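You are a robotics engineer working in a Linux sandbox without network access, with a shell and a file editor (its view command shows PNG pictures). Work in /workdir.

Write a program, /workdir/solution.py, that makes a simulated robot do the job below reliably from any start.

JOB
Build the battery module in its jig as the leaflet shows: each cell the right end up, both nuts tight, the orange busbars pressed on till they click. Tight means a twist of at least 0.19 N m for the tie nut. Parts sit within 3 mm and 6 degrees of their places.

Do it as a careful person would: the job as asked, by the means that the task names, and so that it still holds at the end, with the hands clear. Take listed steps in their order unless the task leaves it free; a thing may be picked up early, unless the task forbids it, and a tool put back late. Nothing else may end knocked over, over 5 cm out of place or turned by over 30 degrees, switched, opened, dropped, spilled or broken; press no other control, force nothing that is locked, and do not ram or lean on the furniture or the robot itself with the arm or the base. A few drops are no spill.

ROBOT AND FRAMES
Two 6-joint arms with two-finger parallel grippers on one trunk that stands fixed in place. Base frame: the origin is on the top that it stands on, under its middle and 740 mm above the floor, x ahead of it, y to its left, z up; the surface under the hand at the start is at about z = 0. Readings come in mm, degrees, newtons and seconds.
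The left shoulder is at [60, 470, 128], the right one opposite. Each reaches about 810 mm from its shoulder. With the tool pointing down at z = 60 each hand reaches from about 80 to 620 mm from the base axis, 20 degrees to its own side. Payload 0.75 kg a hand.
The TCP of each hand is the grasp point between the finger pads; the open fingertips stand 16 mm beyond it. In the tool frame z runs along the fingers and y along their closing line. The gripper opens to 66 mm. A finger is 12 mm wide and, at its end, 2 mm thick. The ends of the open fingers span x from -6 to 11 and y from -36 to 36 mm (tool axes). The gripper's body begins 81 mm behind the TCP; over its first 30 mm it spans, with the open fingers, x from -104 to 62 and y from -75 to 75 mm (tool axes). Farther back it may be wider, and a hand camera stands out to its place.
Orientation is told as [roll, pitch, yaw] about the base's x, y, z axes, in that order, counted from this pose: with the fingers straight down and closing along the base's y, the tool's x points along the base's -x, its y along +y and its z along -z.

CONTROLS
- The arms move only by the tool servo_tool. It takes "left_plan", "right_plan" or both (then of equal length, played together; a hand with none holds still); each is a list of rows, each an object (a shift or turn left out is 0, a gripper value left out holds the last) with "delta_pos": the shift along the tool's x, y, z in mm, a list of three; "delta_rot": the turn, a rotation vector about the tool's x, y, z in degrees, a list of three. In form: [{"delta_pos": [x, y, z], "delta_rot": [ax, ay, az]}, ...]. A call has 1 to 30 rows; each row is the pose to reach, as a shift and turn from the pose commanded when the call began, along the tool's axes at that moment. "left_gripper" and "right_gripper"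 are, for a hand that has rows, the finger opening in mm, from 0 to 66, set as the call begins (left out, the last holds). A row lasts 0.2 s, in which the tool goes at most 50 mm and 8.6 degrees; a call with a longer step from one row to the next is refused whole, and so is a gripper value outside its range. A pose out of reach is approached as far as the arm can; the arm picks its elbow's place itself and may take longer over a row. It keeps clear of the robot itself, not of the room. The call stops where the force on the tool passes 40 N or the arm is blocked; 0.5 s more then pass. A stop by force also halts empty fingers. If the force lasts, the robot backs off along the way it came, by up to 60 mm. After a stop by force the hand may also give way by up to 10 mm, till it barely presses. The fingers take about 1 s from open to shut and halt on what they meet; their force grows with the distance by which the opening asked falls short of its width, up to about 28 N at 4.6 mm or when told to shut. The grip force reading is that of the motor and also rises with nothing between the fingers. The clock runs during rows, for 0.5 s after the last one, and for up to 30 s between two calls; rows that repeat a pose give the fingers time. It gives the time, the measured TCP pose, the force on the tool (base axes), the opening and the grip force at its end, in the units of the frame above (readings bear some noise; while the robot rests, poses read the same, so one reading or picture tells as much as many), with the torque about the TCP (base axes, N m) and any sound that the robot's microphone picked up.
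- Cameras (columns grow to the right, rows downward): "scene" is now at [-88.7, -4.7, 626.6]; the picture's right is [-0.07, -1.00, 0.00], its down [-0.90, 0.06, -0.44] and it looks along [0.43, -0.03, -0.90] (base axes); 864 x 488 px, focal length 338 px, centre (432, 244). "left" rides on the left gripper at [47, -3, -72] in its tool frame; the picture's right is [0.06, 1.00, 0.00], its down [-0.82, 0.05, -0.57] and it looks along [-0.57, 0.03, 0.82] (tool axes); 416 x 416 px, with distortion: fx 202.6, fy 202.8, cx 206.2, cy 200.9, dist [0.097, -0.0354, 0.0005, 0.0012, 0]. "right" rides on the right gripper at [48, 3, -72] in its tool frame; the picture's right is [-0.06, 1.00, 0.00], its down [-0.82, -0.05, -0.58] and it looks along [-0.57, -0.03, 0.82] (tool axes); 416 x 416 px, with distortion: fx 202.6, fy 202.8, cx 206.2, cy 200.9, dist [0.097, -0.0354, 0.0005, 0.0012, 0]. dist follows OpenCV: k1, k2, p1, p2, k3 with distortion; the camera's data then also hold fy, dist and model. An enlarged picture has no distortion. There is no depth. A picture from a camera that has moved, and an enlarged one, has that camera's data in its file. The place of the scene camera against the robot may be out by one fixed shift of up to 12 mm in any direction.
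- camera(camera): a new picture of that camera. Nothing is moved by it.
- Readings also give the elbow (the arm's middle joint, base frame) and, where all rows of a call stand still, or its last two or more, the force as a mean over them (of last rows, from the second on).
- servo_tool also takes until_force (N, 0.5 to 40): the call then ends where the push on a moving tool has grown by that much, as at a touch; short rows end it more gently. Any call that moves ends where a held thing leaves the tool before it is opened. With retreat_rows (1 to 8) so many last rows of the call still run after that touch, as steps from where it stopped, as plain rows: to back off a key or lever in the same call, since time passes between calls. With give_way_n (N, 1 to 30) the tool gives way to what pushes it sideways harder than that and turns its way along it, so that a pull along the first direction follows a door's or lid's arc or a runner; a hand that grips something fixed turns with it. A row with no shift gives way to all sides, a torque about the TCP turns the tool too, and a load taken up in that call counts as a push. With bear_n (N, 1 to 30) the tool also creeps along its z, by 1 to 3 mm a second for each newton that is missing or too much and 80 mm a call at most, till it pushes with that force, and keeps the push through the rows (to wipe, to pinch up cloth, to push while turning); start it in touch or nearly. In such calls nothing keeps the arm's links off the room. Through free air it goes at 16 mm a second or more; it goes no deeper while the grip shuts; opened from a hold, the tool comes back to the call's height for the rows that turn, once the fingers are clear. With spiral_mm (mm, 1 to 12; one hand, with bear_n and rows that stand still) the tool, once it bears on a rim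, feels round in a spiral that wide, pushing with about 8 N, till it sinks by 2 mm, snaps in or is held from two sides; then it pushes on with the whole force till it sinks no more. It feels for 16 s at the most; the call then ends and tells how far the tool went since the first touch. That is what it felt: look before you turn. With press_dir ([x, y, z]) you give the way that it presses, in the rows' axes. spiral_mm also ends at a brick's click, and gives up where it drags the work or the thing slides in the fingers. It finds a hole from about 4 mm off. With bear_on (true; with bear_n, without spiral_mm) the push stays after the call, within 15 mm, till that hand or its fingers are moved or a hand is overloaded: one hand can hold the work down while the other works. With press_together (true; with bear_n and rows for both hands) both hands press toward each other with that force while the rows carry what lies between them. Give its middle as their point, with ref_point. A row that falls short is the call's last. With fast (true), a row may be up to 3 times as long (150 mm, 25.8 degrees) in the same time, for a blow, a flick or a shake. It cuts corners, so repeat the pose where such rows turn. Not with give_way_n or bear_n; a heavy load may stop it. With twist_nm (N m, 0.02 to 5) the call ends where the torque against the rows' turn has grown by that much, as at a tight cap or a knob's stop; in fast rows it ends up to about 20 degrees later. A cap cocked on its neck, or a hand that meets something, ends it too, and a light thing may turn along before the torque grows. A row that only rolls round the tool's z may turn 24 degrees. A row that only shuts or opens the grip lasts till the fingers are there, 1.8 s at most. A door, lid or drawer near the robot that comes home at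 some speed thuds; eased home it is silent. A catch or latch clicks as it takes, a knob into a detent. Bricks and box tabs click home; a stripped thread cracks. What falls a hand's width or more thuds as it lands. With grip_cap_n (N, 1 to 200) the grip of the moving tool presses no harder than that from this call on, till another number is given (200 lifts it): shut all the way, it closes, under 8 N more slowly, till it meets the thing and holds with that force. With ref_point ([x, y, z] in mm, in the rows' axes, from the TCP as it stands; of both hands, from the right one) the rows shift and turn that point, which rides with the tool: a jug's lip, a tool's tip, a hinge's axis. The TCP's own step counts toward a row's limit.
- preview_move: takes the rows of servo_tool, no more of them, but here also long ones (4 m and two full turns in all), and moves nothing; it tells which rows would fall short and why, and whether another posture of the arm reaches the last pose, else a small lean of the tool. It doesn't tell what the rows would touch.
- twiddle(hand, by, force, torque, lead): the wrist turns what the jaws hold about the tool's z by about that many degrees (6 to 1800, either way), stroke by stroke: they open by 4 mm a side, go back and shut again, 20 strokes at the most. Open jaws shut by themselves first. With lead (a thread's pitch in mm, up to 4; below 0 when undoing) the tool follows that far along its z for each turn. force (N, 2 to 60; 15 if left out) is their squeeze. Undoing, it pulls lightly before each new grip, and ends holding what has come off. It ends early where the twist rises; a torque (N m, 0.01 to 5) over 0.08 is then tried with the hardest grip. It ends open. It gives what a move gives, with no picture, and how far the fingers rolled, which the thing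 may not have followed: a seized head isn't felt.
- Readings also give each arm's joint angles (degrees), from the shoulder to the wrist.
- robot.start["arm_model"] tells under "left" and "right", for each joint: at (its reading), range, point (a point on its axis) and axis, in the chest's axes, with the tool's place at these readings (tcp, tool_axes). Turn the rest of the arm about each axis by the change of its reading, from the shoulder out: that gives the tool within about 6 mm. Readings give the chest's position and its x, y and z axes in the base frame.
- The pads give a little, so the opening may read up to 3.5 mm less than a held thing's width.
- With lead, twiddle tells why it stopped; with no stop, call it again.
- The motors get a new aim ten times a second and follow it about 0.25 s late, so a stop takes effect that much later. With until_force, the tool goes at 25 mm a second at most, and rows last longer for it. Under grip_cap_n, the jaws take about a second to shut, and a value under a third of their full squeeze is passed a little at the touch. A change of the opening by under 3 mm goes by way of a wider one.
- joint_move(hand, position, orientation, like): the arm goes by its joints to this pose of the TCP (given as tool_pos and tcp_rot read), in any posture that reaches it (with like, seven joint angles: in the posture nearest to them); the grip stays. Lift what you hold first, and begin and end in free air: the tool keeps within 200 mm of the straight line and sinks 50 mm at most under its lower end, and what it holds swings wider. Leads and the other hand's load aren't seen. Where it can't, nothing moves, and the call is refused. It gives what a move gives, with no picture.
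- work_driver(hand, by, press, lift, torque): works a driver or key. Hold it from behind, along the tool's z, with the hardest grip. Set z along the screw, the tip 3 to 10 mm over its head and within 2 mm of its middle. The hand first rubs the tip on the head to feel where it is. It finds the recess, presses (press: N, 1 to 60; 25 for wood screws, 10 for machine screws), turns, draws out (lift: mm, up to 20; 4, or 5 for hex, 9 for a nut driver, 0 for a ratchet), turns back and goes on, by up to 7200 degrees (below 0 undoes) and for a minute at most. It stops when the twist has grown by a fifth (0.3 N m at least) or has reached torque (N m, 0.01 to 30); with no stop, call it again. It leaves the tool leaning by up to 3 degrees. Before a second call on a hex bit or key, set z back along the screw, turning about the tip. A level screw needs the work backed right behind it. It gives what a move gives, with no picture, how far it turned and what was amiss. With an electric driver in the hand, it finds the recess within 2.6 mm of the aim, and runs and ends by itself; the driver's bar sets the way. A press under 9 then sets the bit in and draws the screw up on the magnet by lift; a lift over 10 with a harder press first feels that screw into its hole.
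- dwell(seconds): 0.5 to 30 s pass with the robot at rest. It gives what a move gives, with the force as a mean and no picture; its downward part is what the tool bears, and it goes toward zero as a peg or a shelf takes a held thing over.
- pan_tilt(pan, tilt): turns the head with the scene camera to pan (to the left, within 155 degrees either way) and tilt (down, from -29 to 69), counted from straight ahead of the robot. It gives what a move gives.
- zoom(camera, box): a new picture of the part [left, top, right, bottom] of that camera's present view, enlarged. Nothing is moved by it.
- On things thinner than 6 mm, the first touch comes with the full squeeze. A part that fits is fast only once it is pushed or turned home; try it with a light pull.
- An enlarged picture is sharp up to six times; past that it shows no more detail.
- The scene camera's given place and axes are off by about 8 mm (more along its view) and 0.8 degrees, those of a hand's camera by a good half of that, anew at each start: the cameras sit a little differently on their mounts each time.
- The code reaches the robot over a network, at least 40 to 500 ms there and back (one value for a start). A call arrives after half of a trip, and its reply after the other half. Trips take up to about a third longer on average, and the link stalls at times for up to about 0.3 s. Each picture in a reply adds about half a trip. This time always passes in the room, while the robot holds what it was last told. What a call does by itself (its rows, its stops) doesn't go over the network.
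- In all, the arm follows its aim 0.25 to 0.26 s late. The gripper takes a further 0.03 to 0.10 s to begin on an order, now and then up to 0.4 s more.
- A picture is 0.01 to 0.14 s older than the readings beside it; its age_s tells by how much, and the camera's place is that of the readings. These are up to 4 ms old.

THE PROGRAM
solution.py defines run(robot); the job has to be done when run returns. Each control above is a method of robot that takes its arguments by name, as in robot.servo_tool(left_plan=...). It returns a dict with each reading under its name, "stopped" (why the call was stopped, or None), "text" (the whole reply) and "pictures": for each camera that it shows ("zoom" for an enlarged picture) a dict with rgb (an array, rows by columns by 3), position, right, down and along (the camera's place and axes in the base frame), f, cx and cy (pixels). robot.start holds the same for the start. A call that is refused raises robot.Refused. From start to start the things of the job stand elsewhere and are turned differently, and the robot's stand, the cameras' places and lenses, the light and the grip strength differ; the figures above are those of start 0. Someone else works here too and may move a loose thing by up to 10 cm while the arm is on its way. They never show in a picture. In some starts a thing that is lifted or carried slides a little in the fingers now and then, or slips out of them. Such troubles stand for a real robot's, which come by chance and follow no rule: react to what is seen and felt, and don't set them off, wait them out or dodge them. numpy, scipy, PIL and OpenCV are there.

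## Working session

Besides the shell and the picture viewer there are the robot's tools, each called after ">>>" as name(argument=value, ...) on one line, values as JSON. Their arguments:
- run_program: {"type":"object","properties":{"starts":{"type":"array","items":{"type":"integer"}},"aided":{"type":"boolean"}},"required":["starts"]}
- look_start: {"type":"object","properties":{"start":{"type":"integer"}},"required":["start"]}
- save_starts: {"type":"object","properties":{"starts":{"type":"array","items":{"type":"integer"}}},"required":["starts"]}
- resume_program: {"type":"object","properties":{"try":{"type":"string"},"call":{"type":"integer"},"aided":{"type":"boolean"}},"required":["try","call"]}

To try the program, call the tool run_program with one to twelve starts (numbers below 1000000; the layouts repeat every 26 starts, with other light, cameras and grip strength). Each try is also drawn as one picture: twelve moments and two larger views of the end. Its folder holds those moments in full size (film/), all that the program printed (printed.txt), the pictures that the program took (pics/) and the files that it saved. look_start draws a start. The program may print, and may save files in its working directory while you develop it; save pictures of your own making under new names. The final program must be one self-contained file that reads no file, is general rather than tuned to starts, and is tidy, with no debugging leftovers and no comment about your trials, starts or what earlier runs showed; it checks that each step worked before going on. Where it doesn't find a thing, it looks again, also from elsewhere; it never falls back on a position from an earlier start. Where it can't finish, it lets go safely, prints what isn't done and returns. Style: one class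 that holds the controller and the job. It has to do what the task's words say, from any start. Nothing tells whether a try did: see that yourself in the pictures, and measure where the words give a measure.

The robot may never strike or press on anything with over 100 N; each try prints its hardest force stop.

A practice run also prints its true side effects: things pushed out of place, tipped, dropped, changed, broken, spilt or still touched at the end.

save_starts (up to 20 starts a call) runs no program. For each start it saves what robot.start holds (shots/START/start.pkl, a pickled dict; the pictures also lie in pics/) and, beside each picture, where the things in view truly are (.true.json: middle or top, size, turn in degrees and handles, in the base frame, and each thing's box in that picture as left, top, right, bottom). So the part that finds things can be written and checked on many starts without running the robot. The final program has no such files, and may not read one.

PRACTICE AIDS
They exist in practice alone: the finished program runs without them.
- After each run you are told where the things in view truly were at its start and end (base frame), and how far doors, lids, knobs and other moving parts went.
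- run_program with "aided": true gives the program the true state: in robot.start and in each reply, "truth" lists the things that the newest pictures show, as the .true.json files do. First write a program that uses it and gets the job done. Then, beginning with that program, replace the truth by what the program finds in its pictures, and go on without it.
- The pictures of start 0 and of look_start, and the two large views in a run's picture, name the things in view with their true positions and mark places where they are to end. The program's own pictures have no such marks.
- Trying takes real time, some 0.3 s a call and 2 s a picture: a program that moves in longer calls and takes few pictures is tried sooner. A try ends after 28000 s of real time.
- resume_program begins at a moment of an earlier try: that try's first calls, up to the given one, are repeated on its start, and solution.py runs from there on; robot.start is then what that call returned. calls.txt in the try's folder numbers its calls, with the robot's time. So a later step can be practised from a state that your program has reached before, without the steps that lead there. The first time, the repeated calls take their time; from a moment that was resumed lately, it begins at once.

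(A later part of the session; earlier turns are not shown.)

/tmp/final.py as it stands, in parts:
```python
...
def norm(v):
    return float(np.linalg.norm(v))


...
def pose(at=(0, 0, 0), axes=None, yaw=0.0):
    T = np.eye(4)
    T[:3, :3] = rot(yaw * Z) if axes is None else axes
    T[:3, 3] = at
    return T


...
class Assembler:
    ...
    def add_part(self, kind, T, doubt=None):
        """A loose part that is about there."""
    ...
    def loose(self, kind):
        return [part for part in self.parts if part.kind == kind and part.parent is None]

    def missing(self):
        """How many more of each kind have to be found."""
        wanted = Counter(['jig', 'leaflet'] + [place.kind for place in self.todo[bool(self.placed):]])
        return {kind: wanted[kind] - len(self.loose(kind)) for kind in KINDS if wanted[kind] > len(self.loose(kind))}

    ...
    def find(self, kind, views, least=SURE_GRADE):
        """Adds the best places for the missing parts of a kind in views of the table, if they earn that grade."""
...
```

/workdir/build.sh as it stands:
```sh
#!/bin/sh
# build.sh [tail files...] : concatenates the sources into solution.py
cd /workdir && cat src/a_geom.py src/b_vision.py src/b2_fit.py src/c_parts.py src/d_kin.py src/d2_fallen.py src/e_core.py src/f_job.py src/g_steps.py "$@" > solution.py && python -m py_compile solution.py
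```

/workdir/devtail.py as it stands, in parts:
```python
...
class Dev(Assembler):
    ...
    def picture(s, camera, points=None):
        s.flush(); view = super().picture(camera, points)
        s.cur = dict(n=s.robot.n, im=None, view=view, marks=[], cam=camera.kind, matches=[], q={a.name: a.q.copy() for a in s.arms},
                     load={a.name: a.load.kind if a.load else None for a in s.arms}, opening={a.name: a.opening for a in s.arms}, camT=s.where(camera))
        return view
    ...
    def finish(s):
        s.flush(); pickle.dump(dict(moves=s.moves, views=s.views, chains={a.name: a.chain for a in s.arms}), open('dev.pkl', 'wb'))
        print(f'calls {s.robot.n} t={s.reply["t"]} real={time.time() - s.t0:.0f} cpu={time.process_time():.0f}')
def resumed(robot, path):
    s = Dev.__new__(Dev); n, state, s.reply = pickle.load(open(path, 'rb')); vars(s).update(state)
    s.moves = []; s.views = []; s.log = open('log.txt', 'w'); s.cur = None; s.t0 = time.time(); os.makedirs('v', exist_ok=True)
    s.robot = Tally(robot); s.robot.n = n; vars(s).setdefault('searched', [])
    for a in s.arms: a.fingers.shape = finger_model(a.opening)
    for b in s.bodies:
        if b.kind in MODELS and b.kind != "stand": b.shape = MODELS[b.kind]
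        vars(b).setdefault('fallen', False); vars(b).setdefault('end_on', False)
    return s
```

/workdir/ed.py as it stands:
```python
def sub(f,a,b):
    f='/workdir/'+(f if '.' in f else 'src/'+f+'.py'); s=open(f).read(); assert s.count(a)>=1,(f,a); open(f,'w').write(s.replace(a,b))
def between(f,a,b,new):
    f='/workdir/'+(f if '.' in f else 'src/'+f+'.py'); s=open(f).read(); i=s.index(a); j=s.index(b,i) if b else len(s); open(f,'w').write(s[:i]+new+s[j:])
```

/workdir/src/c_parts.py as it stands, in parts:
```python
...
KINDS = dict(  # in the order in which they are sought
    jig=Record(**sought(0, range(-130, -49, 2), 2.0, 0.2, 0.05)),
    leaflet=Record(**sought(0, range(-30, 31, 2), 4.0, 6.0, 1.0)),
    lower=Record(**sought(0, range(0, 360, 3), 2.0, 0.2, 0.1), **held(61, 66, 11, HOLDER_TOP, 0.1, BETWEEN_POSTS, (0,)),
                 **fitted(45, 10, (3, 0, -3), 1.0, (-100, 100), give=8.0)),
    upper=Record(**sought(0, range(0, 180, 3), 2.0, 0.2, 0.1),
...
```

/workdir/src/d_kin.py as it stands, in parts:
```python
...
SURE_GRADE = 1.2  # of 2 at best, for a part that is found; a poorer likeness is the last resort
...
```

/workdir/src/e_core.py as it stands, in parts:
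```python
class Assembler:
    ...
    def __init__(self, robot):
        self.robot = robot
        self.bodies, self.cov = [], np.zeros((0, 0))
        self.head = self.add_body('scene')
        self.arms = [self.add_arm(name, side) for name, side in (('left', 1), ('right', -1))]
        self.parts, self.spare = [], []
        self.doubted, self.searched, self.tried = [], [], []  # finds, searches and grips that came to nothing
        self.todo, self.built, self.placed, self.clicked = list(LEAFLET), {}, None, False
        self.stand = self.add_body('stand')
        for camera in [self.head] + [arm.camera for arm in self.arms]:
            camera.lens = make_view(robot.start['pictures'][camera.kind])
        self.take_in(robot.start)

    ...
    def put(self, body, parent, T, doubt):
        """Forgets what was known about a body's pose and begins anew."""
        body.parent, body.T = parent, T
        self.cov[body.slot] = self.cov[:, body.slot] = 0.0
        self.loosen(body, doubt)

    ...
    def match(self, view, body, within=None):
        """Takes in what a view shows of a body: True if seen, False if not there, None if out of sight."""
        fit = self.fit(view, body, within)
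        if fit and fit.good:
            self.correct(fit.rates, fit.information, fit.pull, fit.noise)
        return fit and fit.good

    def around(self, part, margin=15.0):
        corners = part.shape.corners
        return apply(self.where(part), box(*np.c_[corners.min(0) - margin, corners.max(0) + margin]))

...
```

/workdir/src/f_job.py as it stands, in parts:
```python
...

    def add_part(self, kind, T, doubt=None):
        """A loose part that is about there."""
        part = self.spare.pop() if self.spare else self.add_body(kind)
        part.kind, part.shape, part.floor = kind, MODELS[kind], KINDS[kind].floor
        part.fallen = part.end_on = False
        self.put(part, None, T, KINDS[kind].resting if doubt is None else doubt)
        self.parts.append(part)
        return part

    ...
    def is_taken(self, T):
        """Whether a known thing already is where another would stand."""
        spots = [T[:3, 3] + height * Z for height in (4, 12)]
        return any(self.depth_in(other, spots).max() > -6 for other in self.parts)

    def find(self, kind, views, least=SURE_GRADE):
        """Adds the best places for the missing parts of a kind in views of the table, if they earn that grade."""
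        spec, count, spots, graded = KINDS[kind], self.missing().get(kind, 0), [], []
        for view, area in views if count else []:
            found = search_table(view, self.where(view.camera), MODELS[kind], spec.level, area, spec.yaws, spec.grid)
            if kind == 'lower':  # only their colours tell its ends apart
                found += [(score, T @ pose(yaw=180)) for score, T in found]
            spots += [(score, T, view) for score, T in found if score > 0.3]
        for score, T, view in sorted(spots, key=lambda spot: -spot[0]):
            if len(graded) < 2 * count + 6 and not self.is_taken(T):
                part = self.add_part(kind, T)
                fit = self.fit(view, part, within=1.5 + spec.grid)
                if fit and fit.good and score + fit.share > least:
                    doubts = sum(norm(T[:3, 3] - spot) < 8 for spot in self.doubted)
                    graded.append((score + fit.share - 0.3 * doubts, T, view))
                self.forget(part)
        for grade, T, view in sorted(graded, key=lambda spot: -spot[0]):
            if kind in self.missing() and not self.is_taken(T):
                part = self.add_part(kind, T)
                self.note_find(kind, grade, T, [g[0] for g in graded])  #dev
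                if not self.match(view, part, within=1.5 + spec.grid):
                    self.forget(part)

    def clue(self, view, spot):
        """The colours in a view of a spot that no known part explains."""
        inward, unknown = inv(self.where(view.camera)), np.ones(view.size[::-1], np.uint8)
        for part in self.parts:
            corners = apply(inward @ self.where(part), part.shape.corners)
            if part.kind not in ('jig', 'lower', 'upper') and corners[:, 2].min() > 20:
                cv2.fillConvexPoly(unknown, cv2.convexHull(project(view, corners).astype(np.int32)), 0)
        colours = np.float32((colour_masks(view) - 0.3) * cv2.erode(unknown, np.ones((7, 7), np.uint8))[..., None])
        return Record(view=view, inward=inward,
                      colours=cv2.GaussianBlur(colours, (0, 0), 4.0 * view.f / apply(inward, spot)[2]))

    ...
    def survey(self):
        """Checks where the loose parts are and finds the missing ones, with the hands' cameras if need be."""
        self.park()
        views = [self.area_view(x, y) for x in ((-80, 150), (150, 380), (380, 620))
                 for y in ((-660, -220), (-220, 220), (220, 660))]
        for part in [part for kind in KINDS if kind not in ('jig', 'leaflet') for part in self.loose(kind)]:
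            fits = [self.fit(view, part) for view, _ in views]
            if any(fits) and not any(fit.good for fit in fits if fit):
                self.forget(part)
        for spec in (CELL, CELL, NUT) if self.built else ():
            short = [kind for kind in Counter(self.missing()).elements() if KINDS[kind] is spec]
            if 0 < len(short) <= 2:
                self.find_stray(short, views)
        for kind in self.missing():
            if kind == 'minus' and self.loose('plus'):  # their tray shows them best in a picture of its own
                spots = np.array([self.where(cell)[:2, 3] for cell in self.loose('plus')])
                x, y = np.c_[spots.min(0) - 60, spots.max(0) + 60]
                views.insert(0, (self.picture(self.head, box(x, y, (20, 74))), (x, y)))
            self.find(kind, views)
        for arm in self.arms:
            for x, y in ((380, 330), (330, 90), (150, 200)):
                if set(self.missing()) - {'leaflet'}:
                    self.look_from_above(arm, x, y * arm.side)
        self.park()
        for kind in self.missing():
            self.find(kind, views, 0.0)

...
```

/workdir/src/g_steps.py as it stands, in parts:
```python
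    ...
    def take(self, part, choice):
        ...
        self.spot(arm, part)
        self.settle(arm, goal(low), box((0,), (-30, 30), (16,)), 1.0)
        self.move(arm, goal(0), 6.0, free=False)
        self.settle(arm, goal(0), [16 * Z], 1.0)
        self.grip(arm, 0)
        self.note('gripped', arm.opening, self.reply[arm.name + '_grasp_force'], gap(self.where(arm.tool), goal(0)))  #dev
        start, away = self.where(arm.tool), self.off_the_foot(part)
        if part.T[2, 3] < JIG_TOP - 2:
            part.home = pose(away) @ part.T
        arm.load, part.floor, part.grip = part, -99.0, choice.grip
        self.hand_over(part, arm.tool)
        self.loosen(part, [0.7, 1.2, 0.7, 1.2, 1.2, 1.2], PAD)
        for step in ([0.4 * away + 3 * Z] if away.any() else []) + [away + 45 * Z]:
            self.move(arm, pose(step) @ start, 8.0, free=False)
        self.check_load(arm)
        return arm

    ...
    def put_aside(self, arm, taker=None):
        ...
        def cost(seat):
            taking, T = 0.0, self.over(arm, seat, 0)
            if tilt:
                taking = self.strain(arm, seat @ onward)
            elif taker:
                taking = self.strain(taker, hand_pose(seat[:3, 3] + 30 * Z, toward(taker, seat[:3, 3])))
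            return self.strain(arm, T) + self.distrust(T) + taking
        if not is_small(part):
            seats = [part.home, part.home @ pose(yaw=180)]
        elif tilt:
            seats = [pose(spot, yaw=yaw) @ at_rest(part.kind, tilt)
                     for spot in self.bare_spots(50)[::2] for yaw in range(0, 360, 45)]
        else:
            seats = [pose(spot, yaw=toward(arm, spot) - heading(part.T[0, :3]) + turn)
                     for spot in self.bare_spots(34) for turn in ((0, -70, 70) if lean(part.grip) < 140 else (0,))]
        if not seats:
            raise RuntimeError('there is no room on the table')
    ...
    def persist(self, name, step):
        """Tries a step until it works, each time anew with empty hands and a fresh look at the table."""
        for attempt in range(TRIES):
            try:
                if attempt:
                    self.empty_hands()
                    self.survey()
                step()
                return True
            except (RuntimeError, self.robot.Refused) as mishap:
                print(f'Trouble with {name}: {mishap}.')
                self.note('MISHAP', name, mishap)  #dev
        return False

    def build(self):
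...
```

View /workdir/pics/m.png

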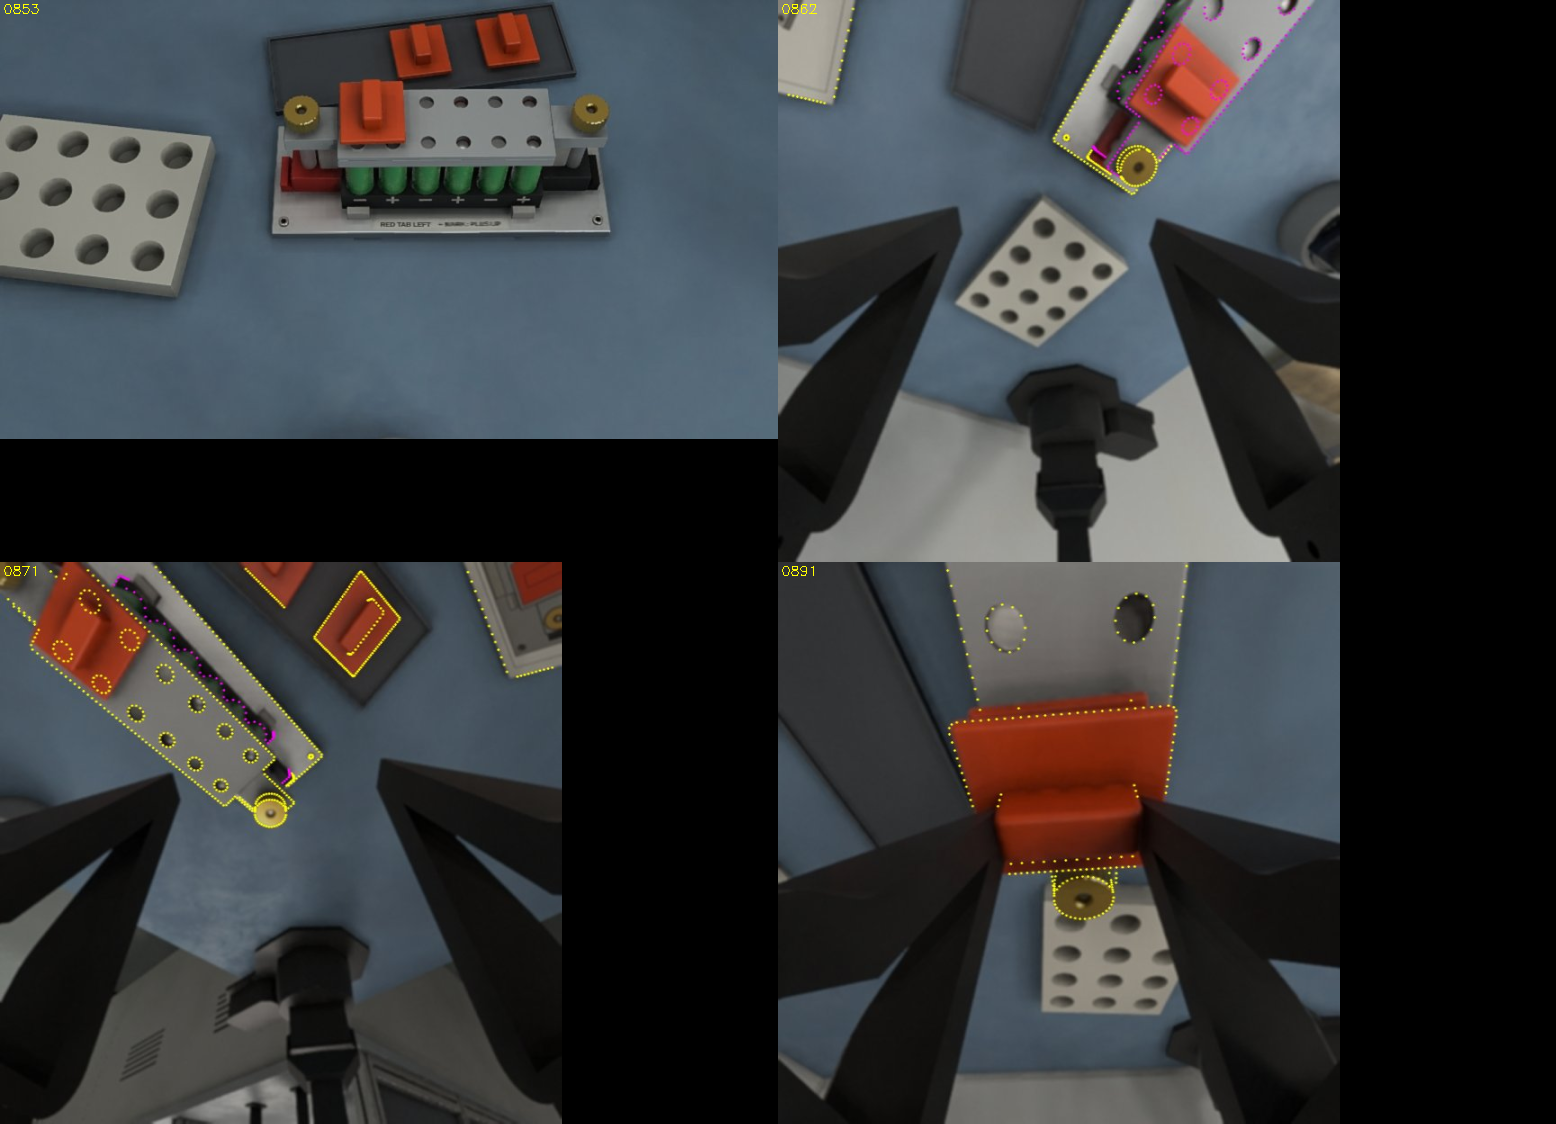

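```bash
cd /workdir && for d in runs/*; do f=$d/printed.txt; [ -f $f ] || continue; if grep -q "Trouble with" $f; then echo "$(basename $d): $(grep 'Trouble with' $f | sed 's/Trouble with //' | sort | uniq -c | tr -s ' ' | tr '\n' ';' | cut -c1-200) $(grep -c 'module is built' $f)"; fi; done | tail -90; ls runs | wc -l; grep -l "module is built" runs/*/printed.txt | wc -l
```

```text
033_start7:  2 a minus-up cell: it does not sit in its place.; 3 a plus-up cell: it does not sit in its place.; 3 a tie nut: it has turned too far in the hand.; 1
033_start8:  2 the lower holder: it has turned too far in the hand.; 4 the lower holder: none was found.; 0
033_start9:  1 a minus-up cell: it catches on its way in.; 1 a tie nut: it has turned too far in the hand.; 4 a tie nut: it is not where it was seen.; 1 a tie nut: it sits badly in the hand.; 0
038_start6:  1 the upper holder: it is not where it was seen.; 1
038_start8:  1 a busbar: it is not where it was seen.; 3 the lower holder: it catches on its way in.; 1
040_start8:  1 lower: it is not where it was seen.; 0
041_start52:  1 the lower holder: the right arm did not get where it was sent.; 1 the upper holder: it catches on its way in.; 1
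041_start53:  1 a busbar: it is not where it was seen.; 1
041_start60:  1 a plus-up cell: it sits badly in the hand.; 1
041_start62:  1 the upper holder: it does not sit in its place.; 2 the upper holder: it is not where it was seen.; 3 the upper holder: none was found.; 0
041_start63:  1 a tie nut: it is not in the hand.; 1
045_start26:  2 a minus-up cell: dropped on purpose.; 6 a minus-up cell: none was found standing.; 0
045_start79:  2 a minus-up cell: dropped on purpose.; 2 a minus-up cell: it is not where it was seen.; 8 a minus-up cell: the left arm did not get where it was sent.; 0
045_start80:  1 a minus-up cell: dropped on purpose.; 5 a minus-up cell: it is not where it was seen.; 0
045_start81:  2 a minus-up cell: dropped on purpose.; 2 a plus-up cell: dropped on purpose.; 1 a plus-up cell: the left arm did not get where it was sent.; 1
045_start82:  2 a minus-up cell: dropped on purpose.; 2 a minus-up cell: it is not in the hand.; 1 a minus-up cell: none was found standing.; 3 a minus-up cell: the left arm did not get where it was sent.; 0
045_start83:  2 a minus-up cell: dropped on purpose.; 5 a minus-up cell: none was found standing.; 2 a plus-up cell: dropped on purpose.; 2 a plus-up cell: it is not where it was seen.; 6 a plus-up cell: none was  0
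046_start105:  1 a minus-up cell: dropped on purpose.; 1 a plus-up cell: dropped on purpose.; 1
046_start106:  1 a minus-up cell: dropped on purpose.; 1 a plus-up cell: dropped on purpose.; 1
046_start108:  1 a minus-up cell: dropped on purpose.; 1 a plus-up cell: dropped on purpose.; 1 a plus-up cell: the left arm did not get where it was sent.; 1
046_start109:  1 a minus-up cell: dropped on purpose.; 6 a minus-up cell: none was found standing.; 0
046_start110:  1 a minus-up cell: dropped on purpose.; 1 a plus-up cell: dropped on purpose.; 1
046_start111:  1 a minus-up cell: dropped on purpose.; 1 a minus-up cell: the left arm did not get where it was sent.; 1 a plus-up cell: dropped on purpose.; 1
046_start113:  1 a minus-up cell: dropped on purpose.; 1 a plus-up cell: dropped on purpose.; 6 a plus-up cell: none was found standing.; 0
046_start114:  1 a minus-up cell: dropped on purpose.; 1 a plus-up cell: dropped on purpose.; 1
046_start116:  1 a minus-up cell: dropped on purpose.; 3 a minus-up cell: row 1 steps farther than a row can; nothing moved.; 3 a minus-up cell: the left arm did not get where it was sent.; 2 clearing the hands: ro 0
046_start78:  1 a minus-up cell: dropped on purpose.; 1 a minus-up cell: it has turned too far in the hand.; 1 a plus-up cell: dropped on purpose.; 1
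047_start133:  1 a tie nut: it has slipped out of the hand.; 1
047_start134:  1 a tie nut: it is not where it was seen.; 1
047_start136:  1 a tie nut: it is not in the hand.; 1 the upper holder: it is not where it was seen.; 1
047_start137:  1 a tie nut: it is not in the hand.; 4 a tie nut: it is not where it was seen.; 1 a tie nut: it sits badly in the hand.; 0
048_start156:  6 a nut: dropped on purpose.; 6 a nut: it is not where it was seen.; 0
048_start157:  1 a nut: dropped on purpose.; 21 a nut: it is not where it was seen.; 0
048_start159:  4 a nut: dropped on purpose.; 17 a nut: it is not where it was seen.; 1 a nut: it sat badly in the hand when it was set down.; 0
048_start161:  6 a nut: dropped on purpose.; 2 a nut: it is not in the hand.; 4 a nut: it is not where it was seen.; 0
048_start163:  6 a nut: dropped on purpose.; 2 a nut: it is not where it was seen.; 0
048_start166:  6 a nut: dropped on purpose.; 5 a nut: it is not where it was seen.; 2 a nut: it sat badly in the hand when it was set down.; 0
049_start156:  1 a nut: dropped on purpose.; 1 a nut: it is not where it was seen.; 2 a nut: it sits badly in the hand.; 22 a nut: it was set down and needs a new look.; 0
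049_start158:  4 a nut: dropped on purpose.; 1 a nut: it has slipped out of the hand.; 2 a nut: it is not where it was seen.; 19 a nut: it was set down and needs a new look.; 0
049_start160:  5 a nut: dropped on purpose.; 16 a nut: it was set down and needs a new look.; 0
049_start161:  2 a nut: dropped on purpose.; 10 a nut: it is not where it was seen.; 14 a nut: it was set down and needs a new look.; 0
049_start162:  5 a nut: dropped on purpose.; 3 a nut: it is not where it was seen.; 1 a nut: it sits badly in the hand.; 17 a nut: it was set down and needs a new look.; 0
049_start163:  2 a nut: dropped on purpose.; 2 a nut: it was set down and needs a new look.; 22 a nut: none was found standing.; 0
049_start164:  5 a nut: dropped on purpose.; 1 a nut: it is not where it was seen.; 3 a nut: it was set down and needs a new look.; 0
049_start165:  5 a nut: dropped on purpose.; 1 a nut: it is not where it was seen.; 20 a nut: it was set down and needs a new look.; 0
049_start166:  2 a nut: dropped on purpose.; 23 a nut: it is not where it was seen.; 1 a nut: it was set down and needs a new look.; 0
049_start167:  2 a nut: dropped on purpose.; 1 a nut: it is not where it was seen.; 4 a nut: it was set down and needs a new look.; 19 a nut: the right arm did not get where it was sent.; 0
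051_start182:  1 a minus-up cell: dropped on purpose.; 1 a plus-up cell: dropped on purpose.; 1 a plus-up cell: the left arm did not get where it was sent.; 1
051_start183:  1 a minus-up cell: dropped on purpose.; 1 a plus-up cell: dropped on purpose.; 1 a tie nut: it is not in the hand.; 1
051_start184:  1 a minus-up cell: dropped on purpose.; 1 a plus-up cell: dropped on purpose.; 1
051_start185:  1 a minus-up cell: dropped on purpose.; 1 a plus-up cell: dropped on purpose.; 1 a plus-up cell: it was set down and needs a new look.; 1 a tie nut: it is not where it was seen.; 2 the cooling plate: 1
051_start186:  1 a minus-up cell: dropped on purpose.; 1 a minus-up cell: it is not where it was seen.; 4 a minus-up cell: something is in the way of the left hand.; 5 a minus-up cell: the left arm did not get wher 0
051_start187:  1 a minus-up cell: dropped on purpose.; 1 a plus-up cell: dropped on purpose.; 1
051_start188:  1 a minus-up cell: dropped on purpose.; 1 a plus-up cell: dropped on purpose.; 1
051_start189:  1 a minus-up cell: dropped on purpose.; 1 a plus-up cell: dropped on purpose.; 1
051_start190:  1 a minus-up cell: dropped on purpose.; 1 a minus-up cell: it is not where it was seen.; 1 a plus-up cell: dropped on purpose.; 1 a plus-up cell: it is not where it was seen.; 10 a plus-up cell: none 0
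051_start191:  1 a minus-up cell: dropped on purpose.; 10 a minus-up cell: none was found standing.; 0
054_start184:  1 a busbar: it does not sit in its place.; 1
055_start21:  1 a tie nut: it has turned too far in the hand.; 1 a tie nut: it was set down and needs a new look.; 1 the lower holder: it is not in the hand.; 1
055_start22:  9 the cooling plate: it is not where it was seen.; 1 the cooling plate: something is in the way of the right hand.; 0
055_start24:  1 the upper holder: it is not where it was seen.; 1
056_start185:  1 a tie nut: it is not where it was seen.; 1
056_start40:  1 a tie nut: it has slipped out of the hand.; 1 a tie nut: it was set down and needs a new look.; 1
056_start45:  1 a tie nut: it has slipped out of the hand.; 1 a tie nut: it was set down and needs a new look.; 1 the upper holder: it is not where it was seen.; 1
056_start50:  1 a tie nut: it is not where it was seen.; 9 a tie nut: it is too near a wall.; 0
057_start50:  1 a tie nut: none was found standing.; 1
058_start214:  1 the upper holder: it is not where it was seen.; 1
058_start215:  1 a tie nut: it is not where it was seen.; 1
058_start217:  1 a tie nut: it is not where it was seen.; 1
058_start218:  1 a plus-up cell: it catches on its way in.; 1
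059_start25:  1 the cooling plate: it has slipped out of the hand.; 1 the cooling plate: it is not where it was seen.; 8 the cooling plate: none was found standing.; 0
059_start300:  1 a tie nut: it is not where it was seen.; 1
059_start301:  1 a tie nut: it is not where it was seen.; 1
059_start303:  1 a minus-up cell: it was set down and needs a new look.; 1
059_start304:  1 a tie nut: it is not where it was seen.; 1
059_start307:  1 the upper holder: it is not where it was seen.; 1
059_start308:  1 a tie nut: it was set down and needs a new look.; 9 the cooling plate: it sits badly in the hand.; 1
059_start309:  1 a tie nut: it is not in the hand.; 1 a tie nut: it was set down and needs a new look.; 1
059_start310:  1 a plus-up cell: it catches on its way in.; 1 a plus-up cell: it was set down and needs a new look.; 1 a tie nut: it is not where it was seen.; 1
061_start25:  4 the cooling plate: it catches on its way in.; 1 the cooling plate: it has slipped out of the hand.; 2 the cooling plate: it is not where it was seen.; 2 the cooling plate: it is too near a wall.; 1 0
061_start308:  1 the cooling plate: it has slipped out of the hand.; 2 the cooling plate: it is not where it was seen.; 7 the cooling plate: it sits badly in the hand.; 0
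061_start311:  1 a tie nut: it was set down and needs a new look.; 2 the cooling plate: it catches on its way in.; 1 the cooling plate: it has slipped out of the hand.; 1 the cooling plate: it is not where it was s 1
061_start337:  1 the cooling plate: it has slipped out of the hand.; 1 the cooling plate: it is not where it was seen.; 8 the cooling plate: none was found standing.; 0
064_start25:  1 a tie nut: it was set down and needs a new look.; 1
064_start311:  1 a tie nut: it was set down and needs a new look.; 1
064_start312:  1 a busbar: it is not in the hand.; 2 a busbar: it was set down and needs a new look.; 3 a busbar: something is in the way of the left hand.; 4 a busbar: something is in the way of the right hand.; 2 0
064_start313:  1 a tie nut: it was set down and needs a new look.; 1
064_start314:  1 a tie nut: it is not where it was seen.; 1
064_start316:  1 a minus-up cell: it was set down and needs a new look.; 1
064_start317:  1 a tie nut: it is not where it was seen.; 1
216
100
```

```bash
cd /workdir && cp -r src old/src_064 && cat ed.py && cat x11.py x12.py | head -90 && ls *.py
```

```text
def sub(f,a,b):
    f='/workdir/'+(f if '.' in f else 'src/'+f+'.py'); s=open(f).read(); assert s.count(a)>=1,(f,a); open(f,'w').write(s.replace(a,b))
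def between(f,a,b,new):
    f='/workdir/'+(f if '.' in f else 'src/'+f+'.py'); s=open(f).read(); i=s.index(a); j=s.index(b,i) if b else len(s); open(f,'w').write(s[:i]+new+s[j:])


def run(robot):
    s = resumed(robot, PATH); s.robot.n = CALL
    s.take_in(robot.start)
    for a in s.arms: a.stopped, a.parked = True, False
    for p in s.loose('nut'): s.forget(p)
    try: s.build()
    finally: s.finish()
PATH, CALL = '/workdir/runs/056_start50/cp_16.pkl', 659
def run(robot):
    s = resumed(robot, '/workdir/runs/061_start25/cp_1.pkl')
    try:
        shots = []
        s.park()
        for name, at, yaw, tilt in (('left', (200, 280, 260), 70, 45), ('left', (60, 260, 330), 90, 55), ('left', (330, 150, 330), 40, 50), ('right', (100, -250, 300), -80, 55)):
            arm = s.arms[name == 'right']
            s.park(but=arm)
            T = hand_pose(at, yaw, tilt)
            s.say('strain', s.strain(arm, T))
            try:
                s.travel(arm, T, 66)
            except RuntimeError as e:
                s.say('err', e)
            v = s.picture(arm.camera)
            shots.append(dict(rgb=v.rgb, f=v.f, centre=v.centre, T=s.where(arm.camera)))
        s.park()
        v = s.picture(s.head); shots.append(dict(rgb=v.rgb, f=v.f, centre=v.centre, T=s.where(s.head)))
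        pickle.dump(shots, open('pole.pkl', 'wb'))
    finally:
        s.finish()
clr.py
crop.py
dev.py
devtail.py
e1.py
e2.py
e3.py
ed.py
fd.py
fitdims.py
kin.py
lib.py
mont.py
solution.py
st.py
t1.py
t10.py
t11.py
t12.py
t13.py
t14.py
t15.py
t16.py
t17.py
t18.py
t19.py
t2.py
t20.py
t21.py
t22.py
t23.py
t24.py
t25.py
t26.py
t27.py
t28.py
t29.py
t3.py
t30.py
t31.py
t32.py
t33.py
t34.py
t35.py
t36.py
t4.py
t40.py
t41.py
t42.py
t43.py
t44.py
t45.py
t46.py
t47.py
t48.py
t49.py
t5.py
t50.py
t51.py
t52.py
t53.py
t54.py
t55.py
t56.py
t57.py
t6.py
t60.py
t61.py
t62.py
t63.py
t64.py
t65.py
t7.py
t8.py
t9.py
tools.py
vlog.py
x1.py
x10.py
x11.py
x12.py
x13.py
x2.py
x3.py
x4.py
x5.py
x6.py
x7.py
x8.py
x9.py
```

```bash
cd /workdir && python - <<'E'
from ed import *
sub('f_job',"for height in (4, 12)]","for height in (7, 12)]")
between('f_job','    def find(self, kind','        for view, area in views if count','''    def find(self, kind, views, least=SURE_GRADE, level=None):
        """Adds the best places for the missing parts of a kind in some views, if they earn that grade.

        They are sought on the table, or else at a level where they may rest unevenly.
        """
        spec, count, spots, graded = KINDS[kind], self.missing().get(kind, 0), [], []
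        level, doubt = (spec.level, spec.resting) if level is None else (level, [30, 30, 5, 5, 5, 20])
''')
sub('f_job',"MODELS[kind], spec.level, area","MODELS[kind], level, area")
sub('f_job',"part = self.add_part(kind, T)\n","part = self.add_part(kind, T, doubt)\n")
sub('f_job',"def add_part(self, kind, T, doubt=None):","def add_part(self, kind, T, doubt):")
sub('f_job',"self.put(part, None, T, KINDS[kind].resting if doubt is None else doubt)","self.put(part, None, T, doubt)")
sub('f_job','''    def clue(self, view, spot):''','''    def find_on_module(self, place):
        """Adds a part that has slipped out of the hand and come down on what is built so far."""
        jig, seat, mouth = self.built['jig'], self.seat(place), KINDS[place.kind].mouth
        view = self.picture(self.head, np.vstack([self.around(jig, 50), self.around(jig, 50) + seat[2, 3] * Z]))
        self.match(view, jig)
        area = np.c_[self.around(jig).min(0), self.around(jig).max(0)][:2]
        for height in (0, mouth / 2, mouth):
            self.find(place.kind, [(view, area)], level=seat[2, 3] + height)
        for plate in self.loose('plate'):
            if place.kind == 'plate' and norm(plate.T[:3, 3] - seat[:3, 3]) < 15:  # it has fallen into its place
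                self.put(plate, self.built[place.on], place.seat, np.full(6, 2.0))
                self.placed = plate

    def clue(self, view, spot):''')
sub('f_job','''            self.find(kind, views)
        for arm in self.arms:''','''            self.find(kind, views)
        for place in self.todo[:1]:
            if place.kind in self.missing() and place.kind in self.homes and place.kind not in ('plus', 'minus', 'nut'):
                self.find_on_module(place)
        for arm in self.arms:''')
sub('g_steps',"part.home = pose(away) @ part.T","self.homes[part.kind] = pose(away) @ part.T")
sub('g_steps',"seats = [part.home, part.home @ pose(yaw=180)]","seats = [self.homes[part.kind] @ pose(yaw=yaw) for yaw in (0, 180)]")
sub('e_core',"        self.parts, self.spare = [], []\n","        self.parts, self.spare = [], []\n        self.homes = {}  # where a part of each kind was last taken from the table\n")
sub('devtail.py',"vars(s).setdefault('searched', [])","vars(s).setdefault('searched', []); vars(s).setdefault('homes', {b.kind: b.home for b in s.bodies if hasattr(b, 'home')})")
E
grep -n "add_part" src/*.py
cat > x14.py <<'E'


def run(robot):
    s = resumed(robot, '/workdir/runs/064_start312/cp_17.pkl')
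    try: s.build()
    finally: s.finish()
E
./build.sh devtail.py x14.py; grep -n "^ *830\|^830" runs/064_start312/calls.txt | head
```

```text
src/f_job.py:9:    def add_part(self, kind, T, doubt):
src/f_job.py:53:                part = self.add_part(kind, T, doubt)
src/f_job.py:61:                part = self.add_part(kind, T, doubt)
src/f_job.py:128:            cell = self.add_part(kind, T, np.zeros(6))
src/f_job.py:141:        return self.add_part('nut', search_nut(clues[1:], spot), [2, 2, 1, 1, 1, 8])
830:830 1507.8 s servo_tool
```

>>> resume_program(try="064_start312", call=830)

```text
start 312: the program ran to its end; ended at 2051 s after 318 calls; force stops 0; side effects: none; picture: runs/065_start312/film.png
truly, at the start (base frame, mm): lower cell holder middle [97.0, -242.0, 47.0], turned -122.0 degrees; cooling plate middle [425.0, 291.0, 21.0], turned 95.0 degrees; upper cell holder middle [307.0, -385.0, 7.0], turned -107.0 degrees; module cell middle [252.0, 269.0, 39.0], turned -98.0 degrees; module cell middle [212.0, 319.0, 39.0], turned -51.0 degrees; module cell middle [200.0, 231.0, 39.0], turned -4.0 degrees; module cell middle [303.0, 306.0, 39.0], turned 43.0 degrees; module cell middle [285.0, 175.0, 39.0], turned 90.0 degrees; module cell middle [194.0, 188.0, 39.0], turned 137.0 degrees; module cell middle [240.0, 182.0, 39.0], turned -176.0 degrees; module cell middle [206.0, 275.0, 39.0], turned -129.0 degrees; module cell middle [246.0, 225.0, 39.0], turned -82.0 degrees; module cell middle [297.0, 263.0, 39.0], turned -35.0 degrees; module cell middle [257.0, 312.0, 39.0], turned 12.0 degrees; module cell middle [291.0, 219.0, 39.0], turned 59.0 degrees; insulated busbar middle [389.0, 51.0, 17.0], turned -81.0 degrees
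truly, at the end (base frame, mm): lower cell holder middle [272.0, -40.0, 57.0], turned -90.0 degrees; cooling plate middle [272.0, -41.0, 53.0], turned 90.0 degrees; upper cell holder middle [272.0, -40.0, 82.0], turned -90.0 degrees; module cell middle [254.0, 25.0, 49.0], turned 13.0 degrees; module cell middle [290.0, 25.0, 49.0], turned 121.0 degrees; module cell middle [255.0, -52.0, 49.0], turned 169.0 degrees; module cell middle [254.0, -1.0, 49.0], turned 113.0 degrees; module cell middle [254.0, -79.0, 49.0], turned 0.0 degrees; module cell middle [290.0, -79.0, 49.0], turned -171.0 degrees; module cell middle [254.0, -105.0, 49.0], turned 96.0 degrees; module cell middle [290.0, -52.0, 49.0], turned 38.0 degrees; module cell middle [255.0, -27.0, 49.0], turned -36.0 degrees; module cell middle [290.0, -27.0, 49.0], turned -164.0 degrees; module cell middle [290.0, -1.0, 49.0], turned 163.0 degrees; module cell middle [290.0, -104.0, 49.0], turned 90.0 degrees; insulated busbar middle [423.0, 270.0, 12.0], turned 151.0 degrees
Trouble with a busbar: something is in the way of the left hand.
Trouble with a busbar: it was set down and needs a new look.
Trouble with a busbar: something is in the way of the right hand.
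Trouble with a busbar: something is in the way of the right hand.
Trouble with a busbar: it was set down and needs a new look.
Trouble with a busbar: something is in the way of the right hand.
Trouble with a busbar: it was set down and needs a new look.
Trouble with a busbar: something is in the way of the left hand.
Trouble with a busbar: something is in the way of the right hand.
Trouble with a busbar: something is in the way of the left hand.
Trouble with clearing the hands: it was set down and needs a new look.
Not done: a busbar, a busbar, a busbar
calls 1148 t=2046.5 real=452 cpu=23
```

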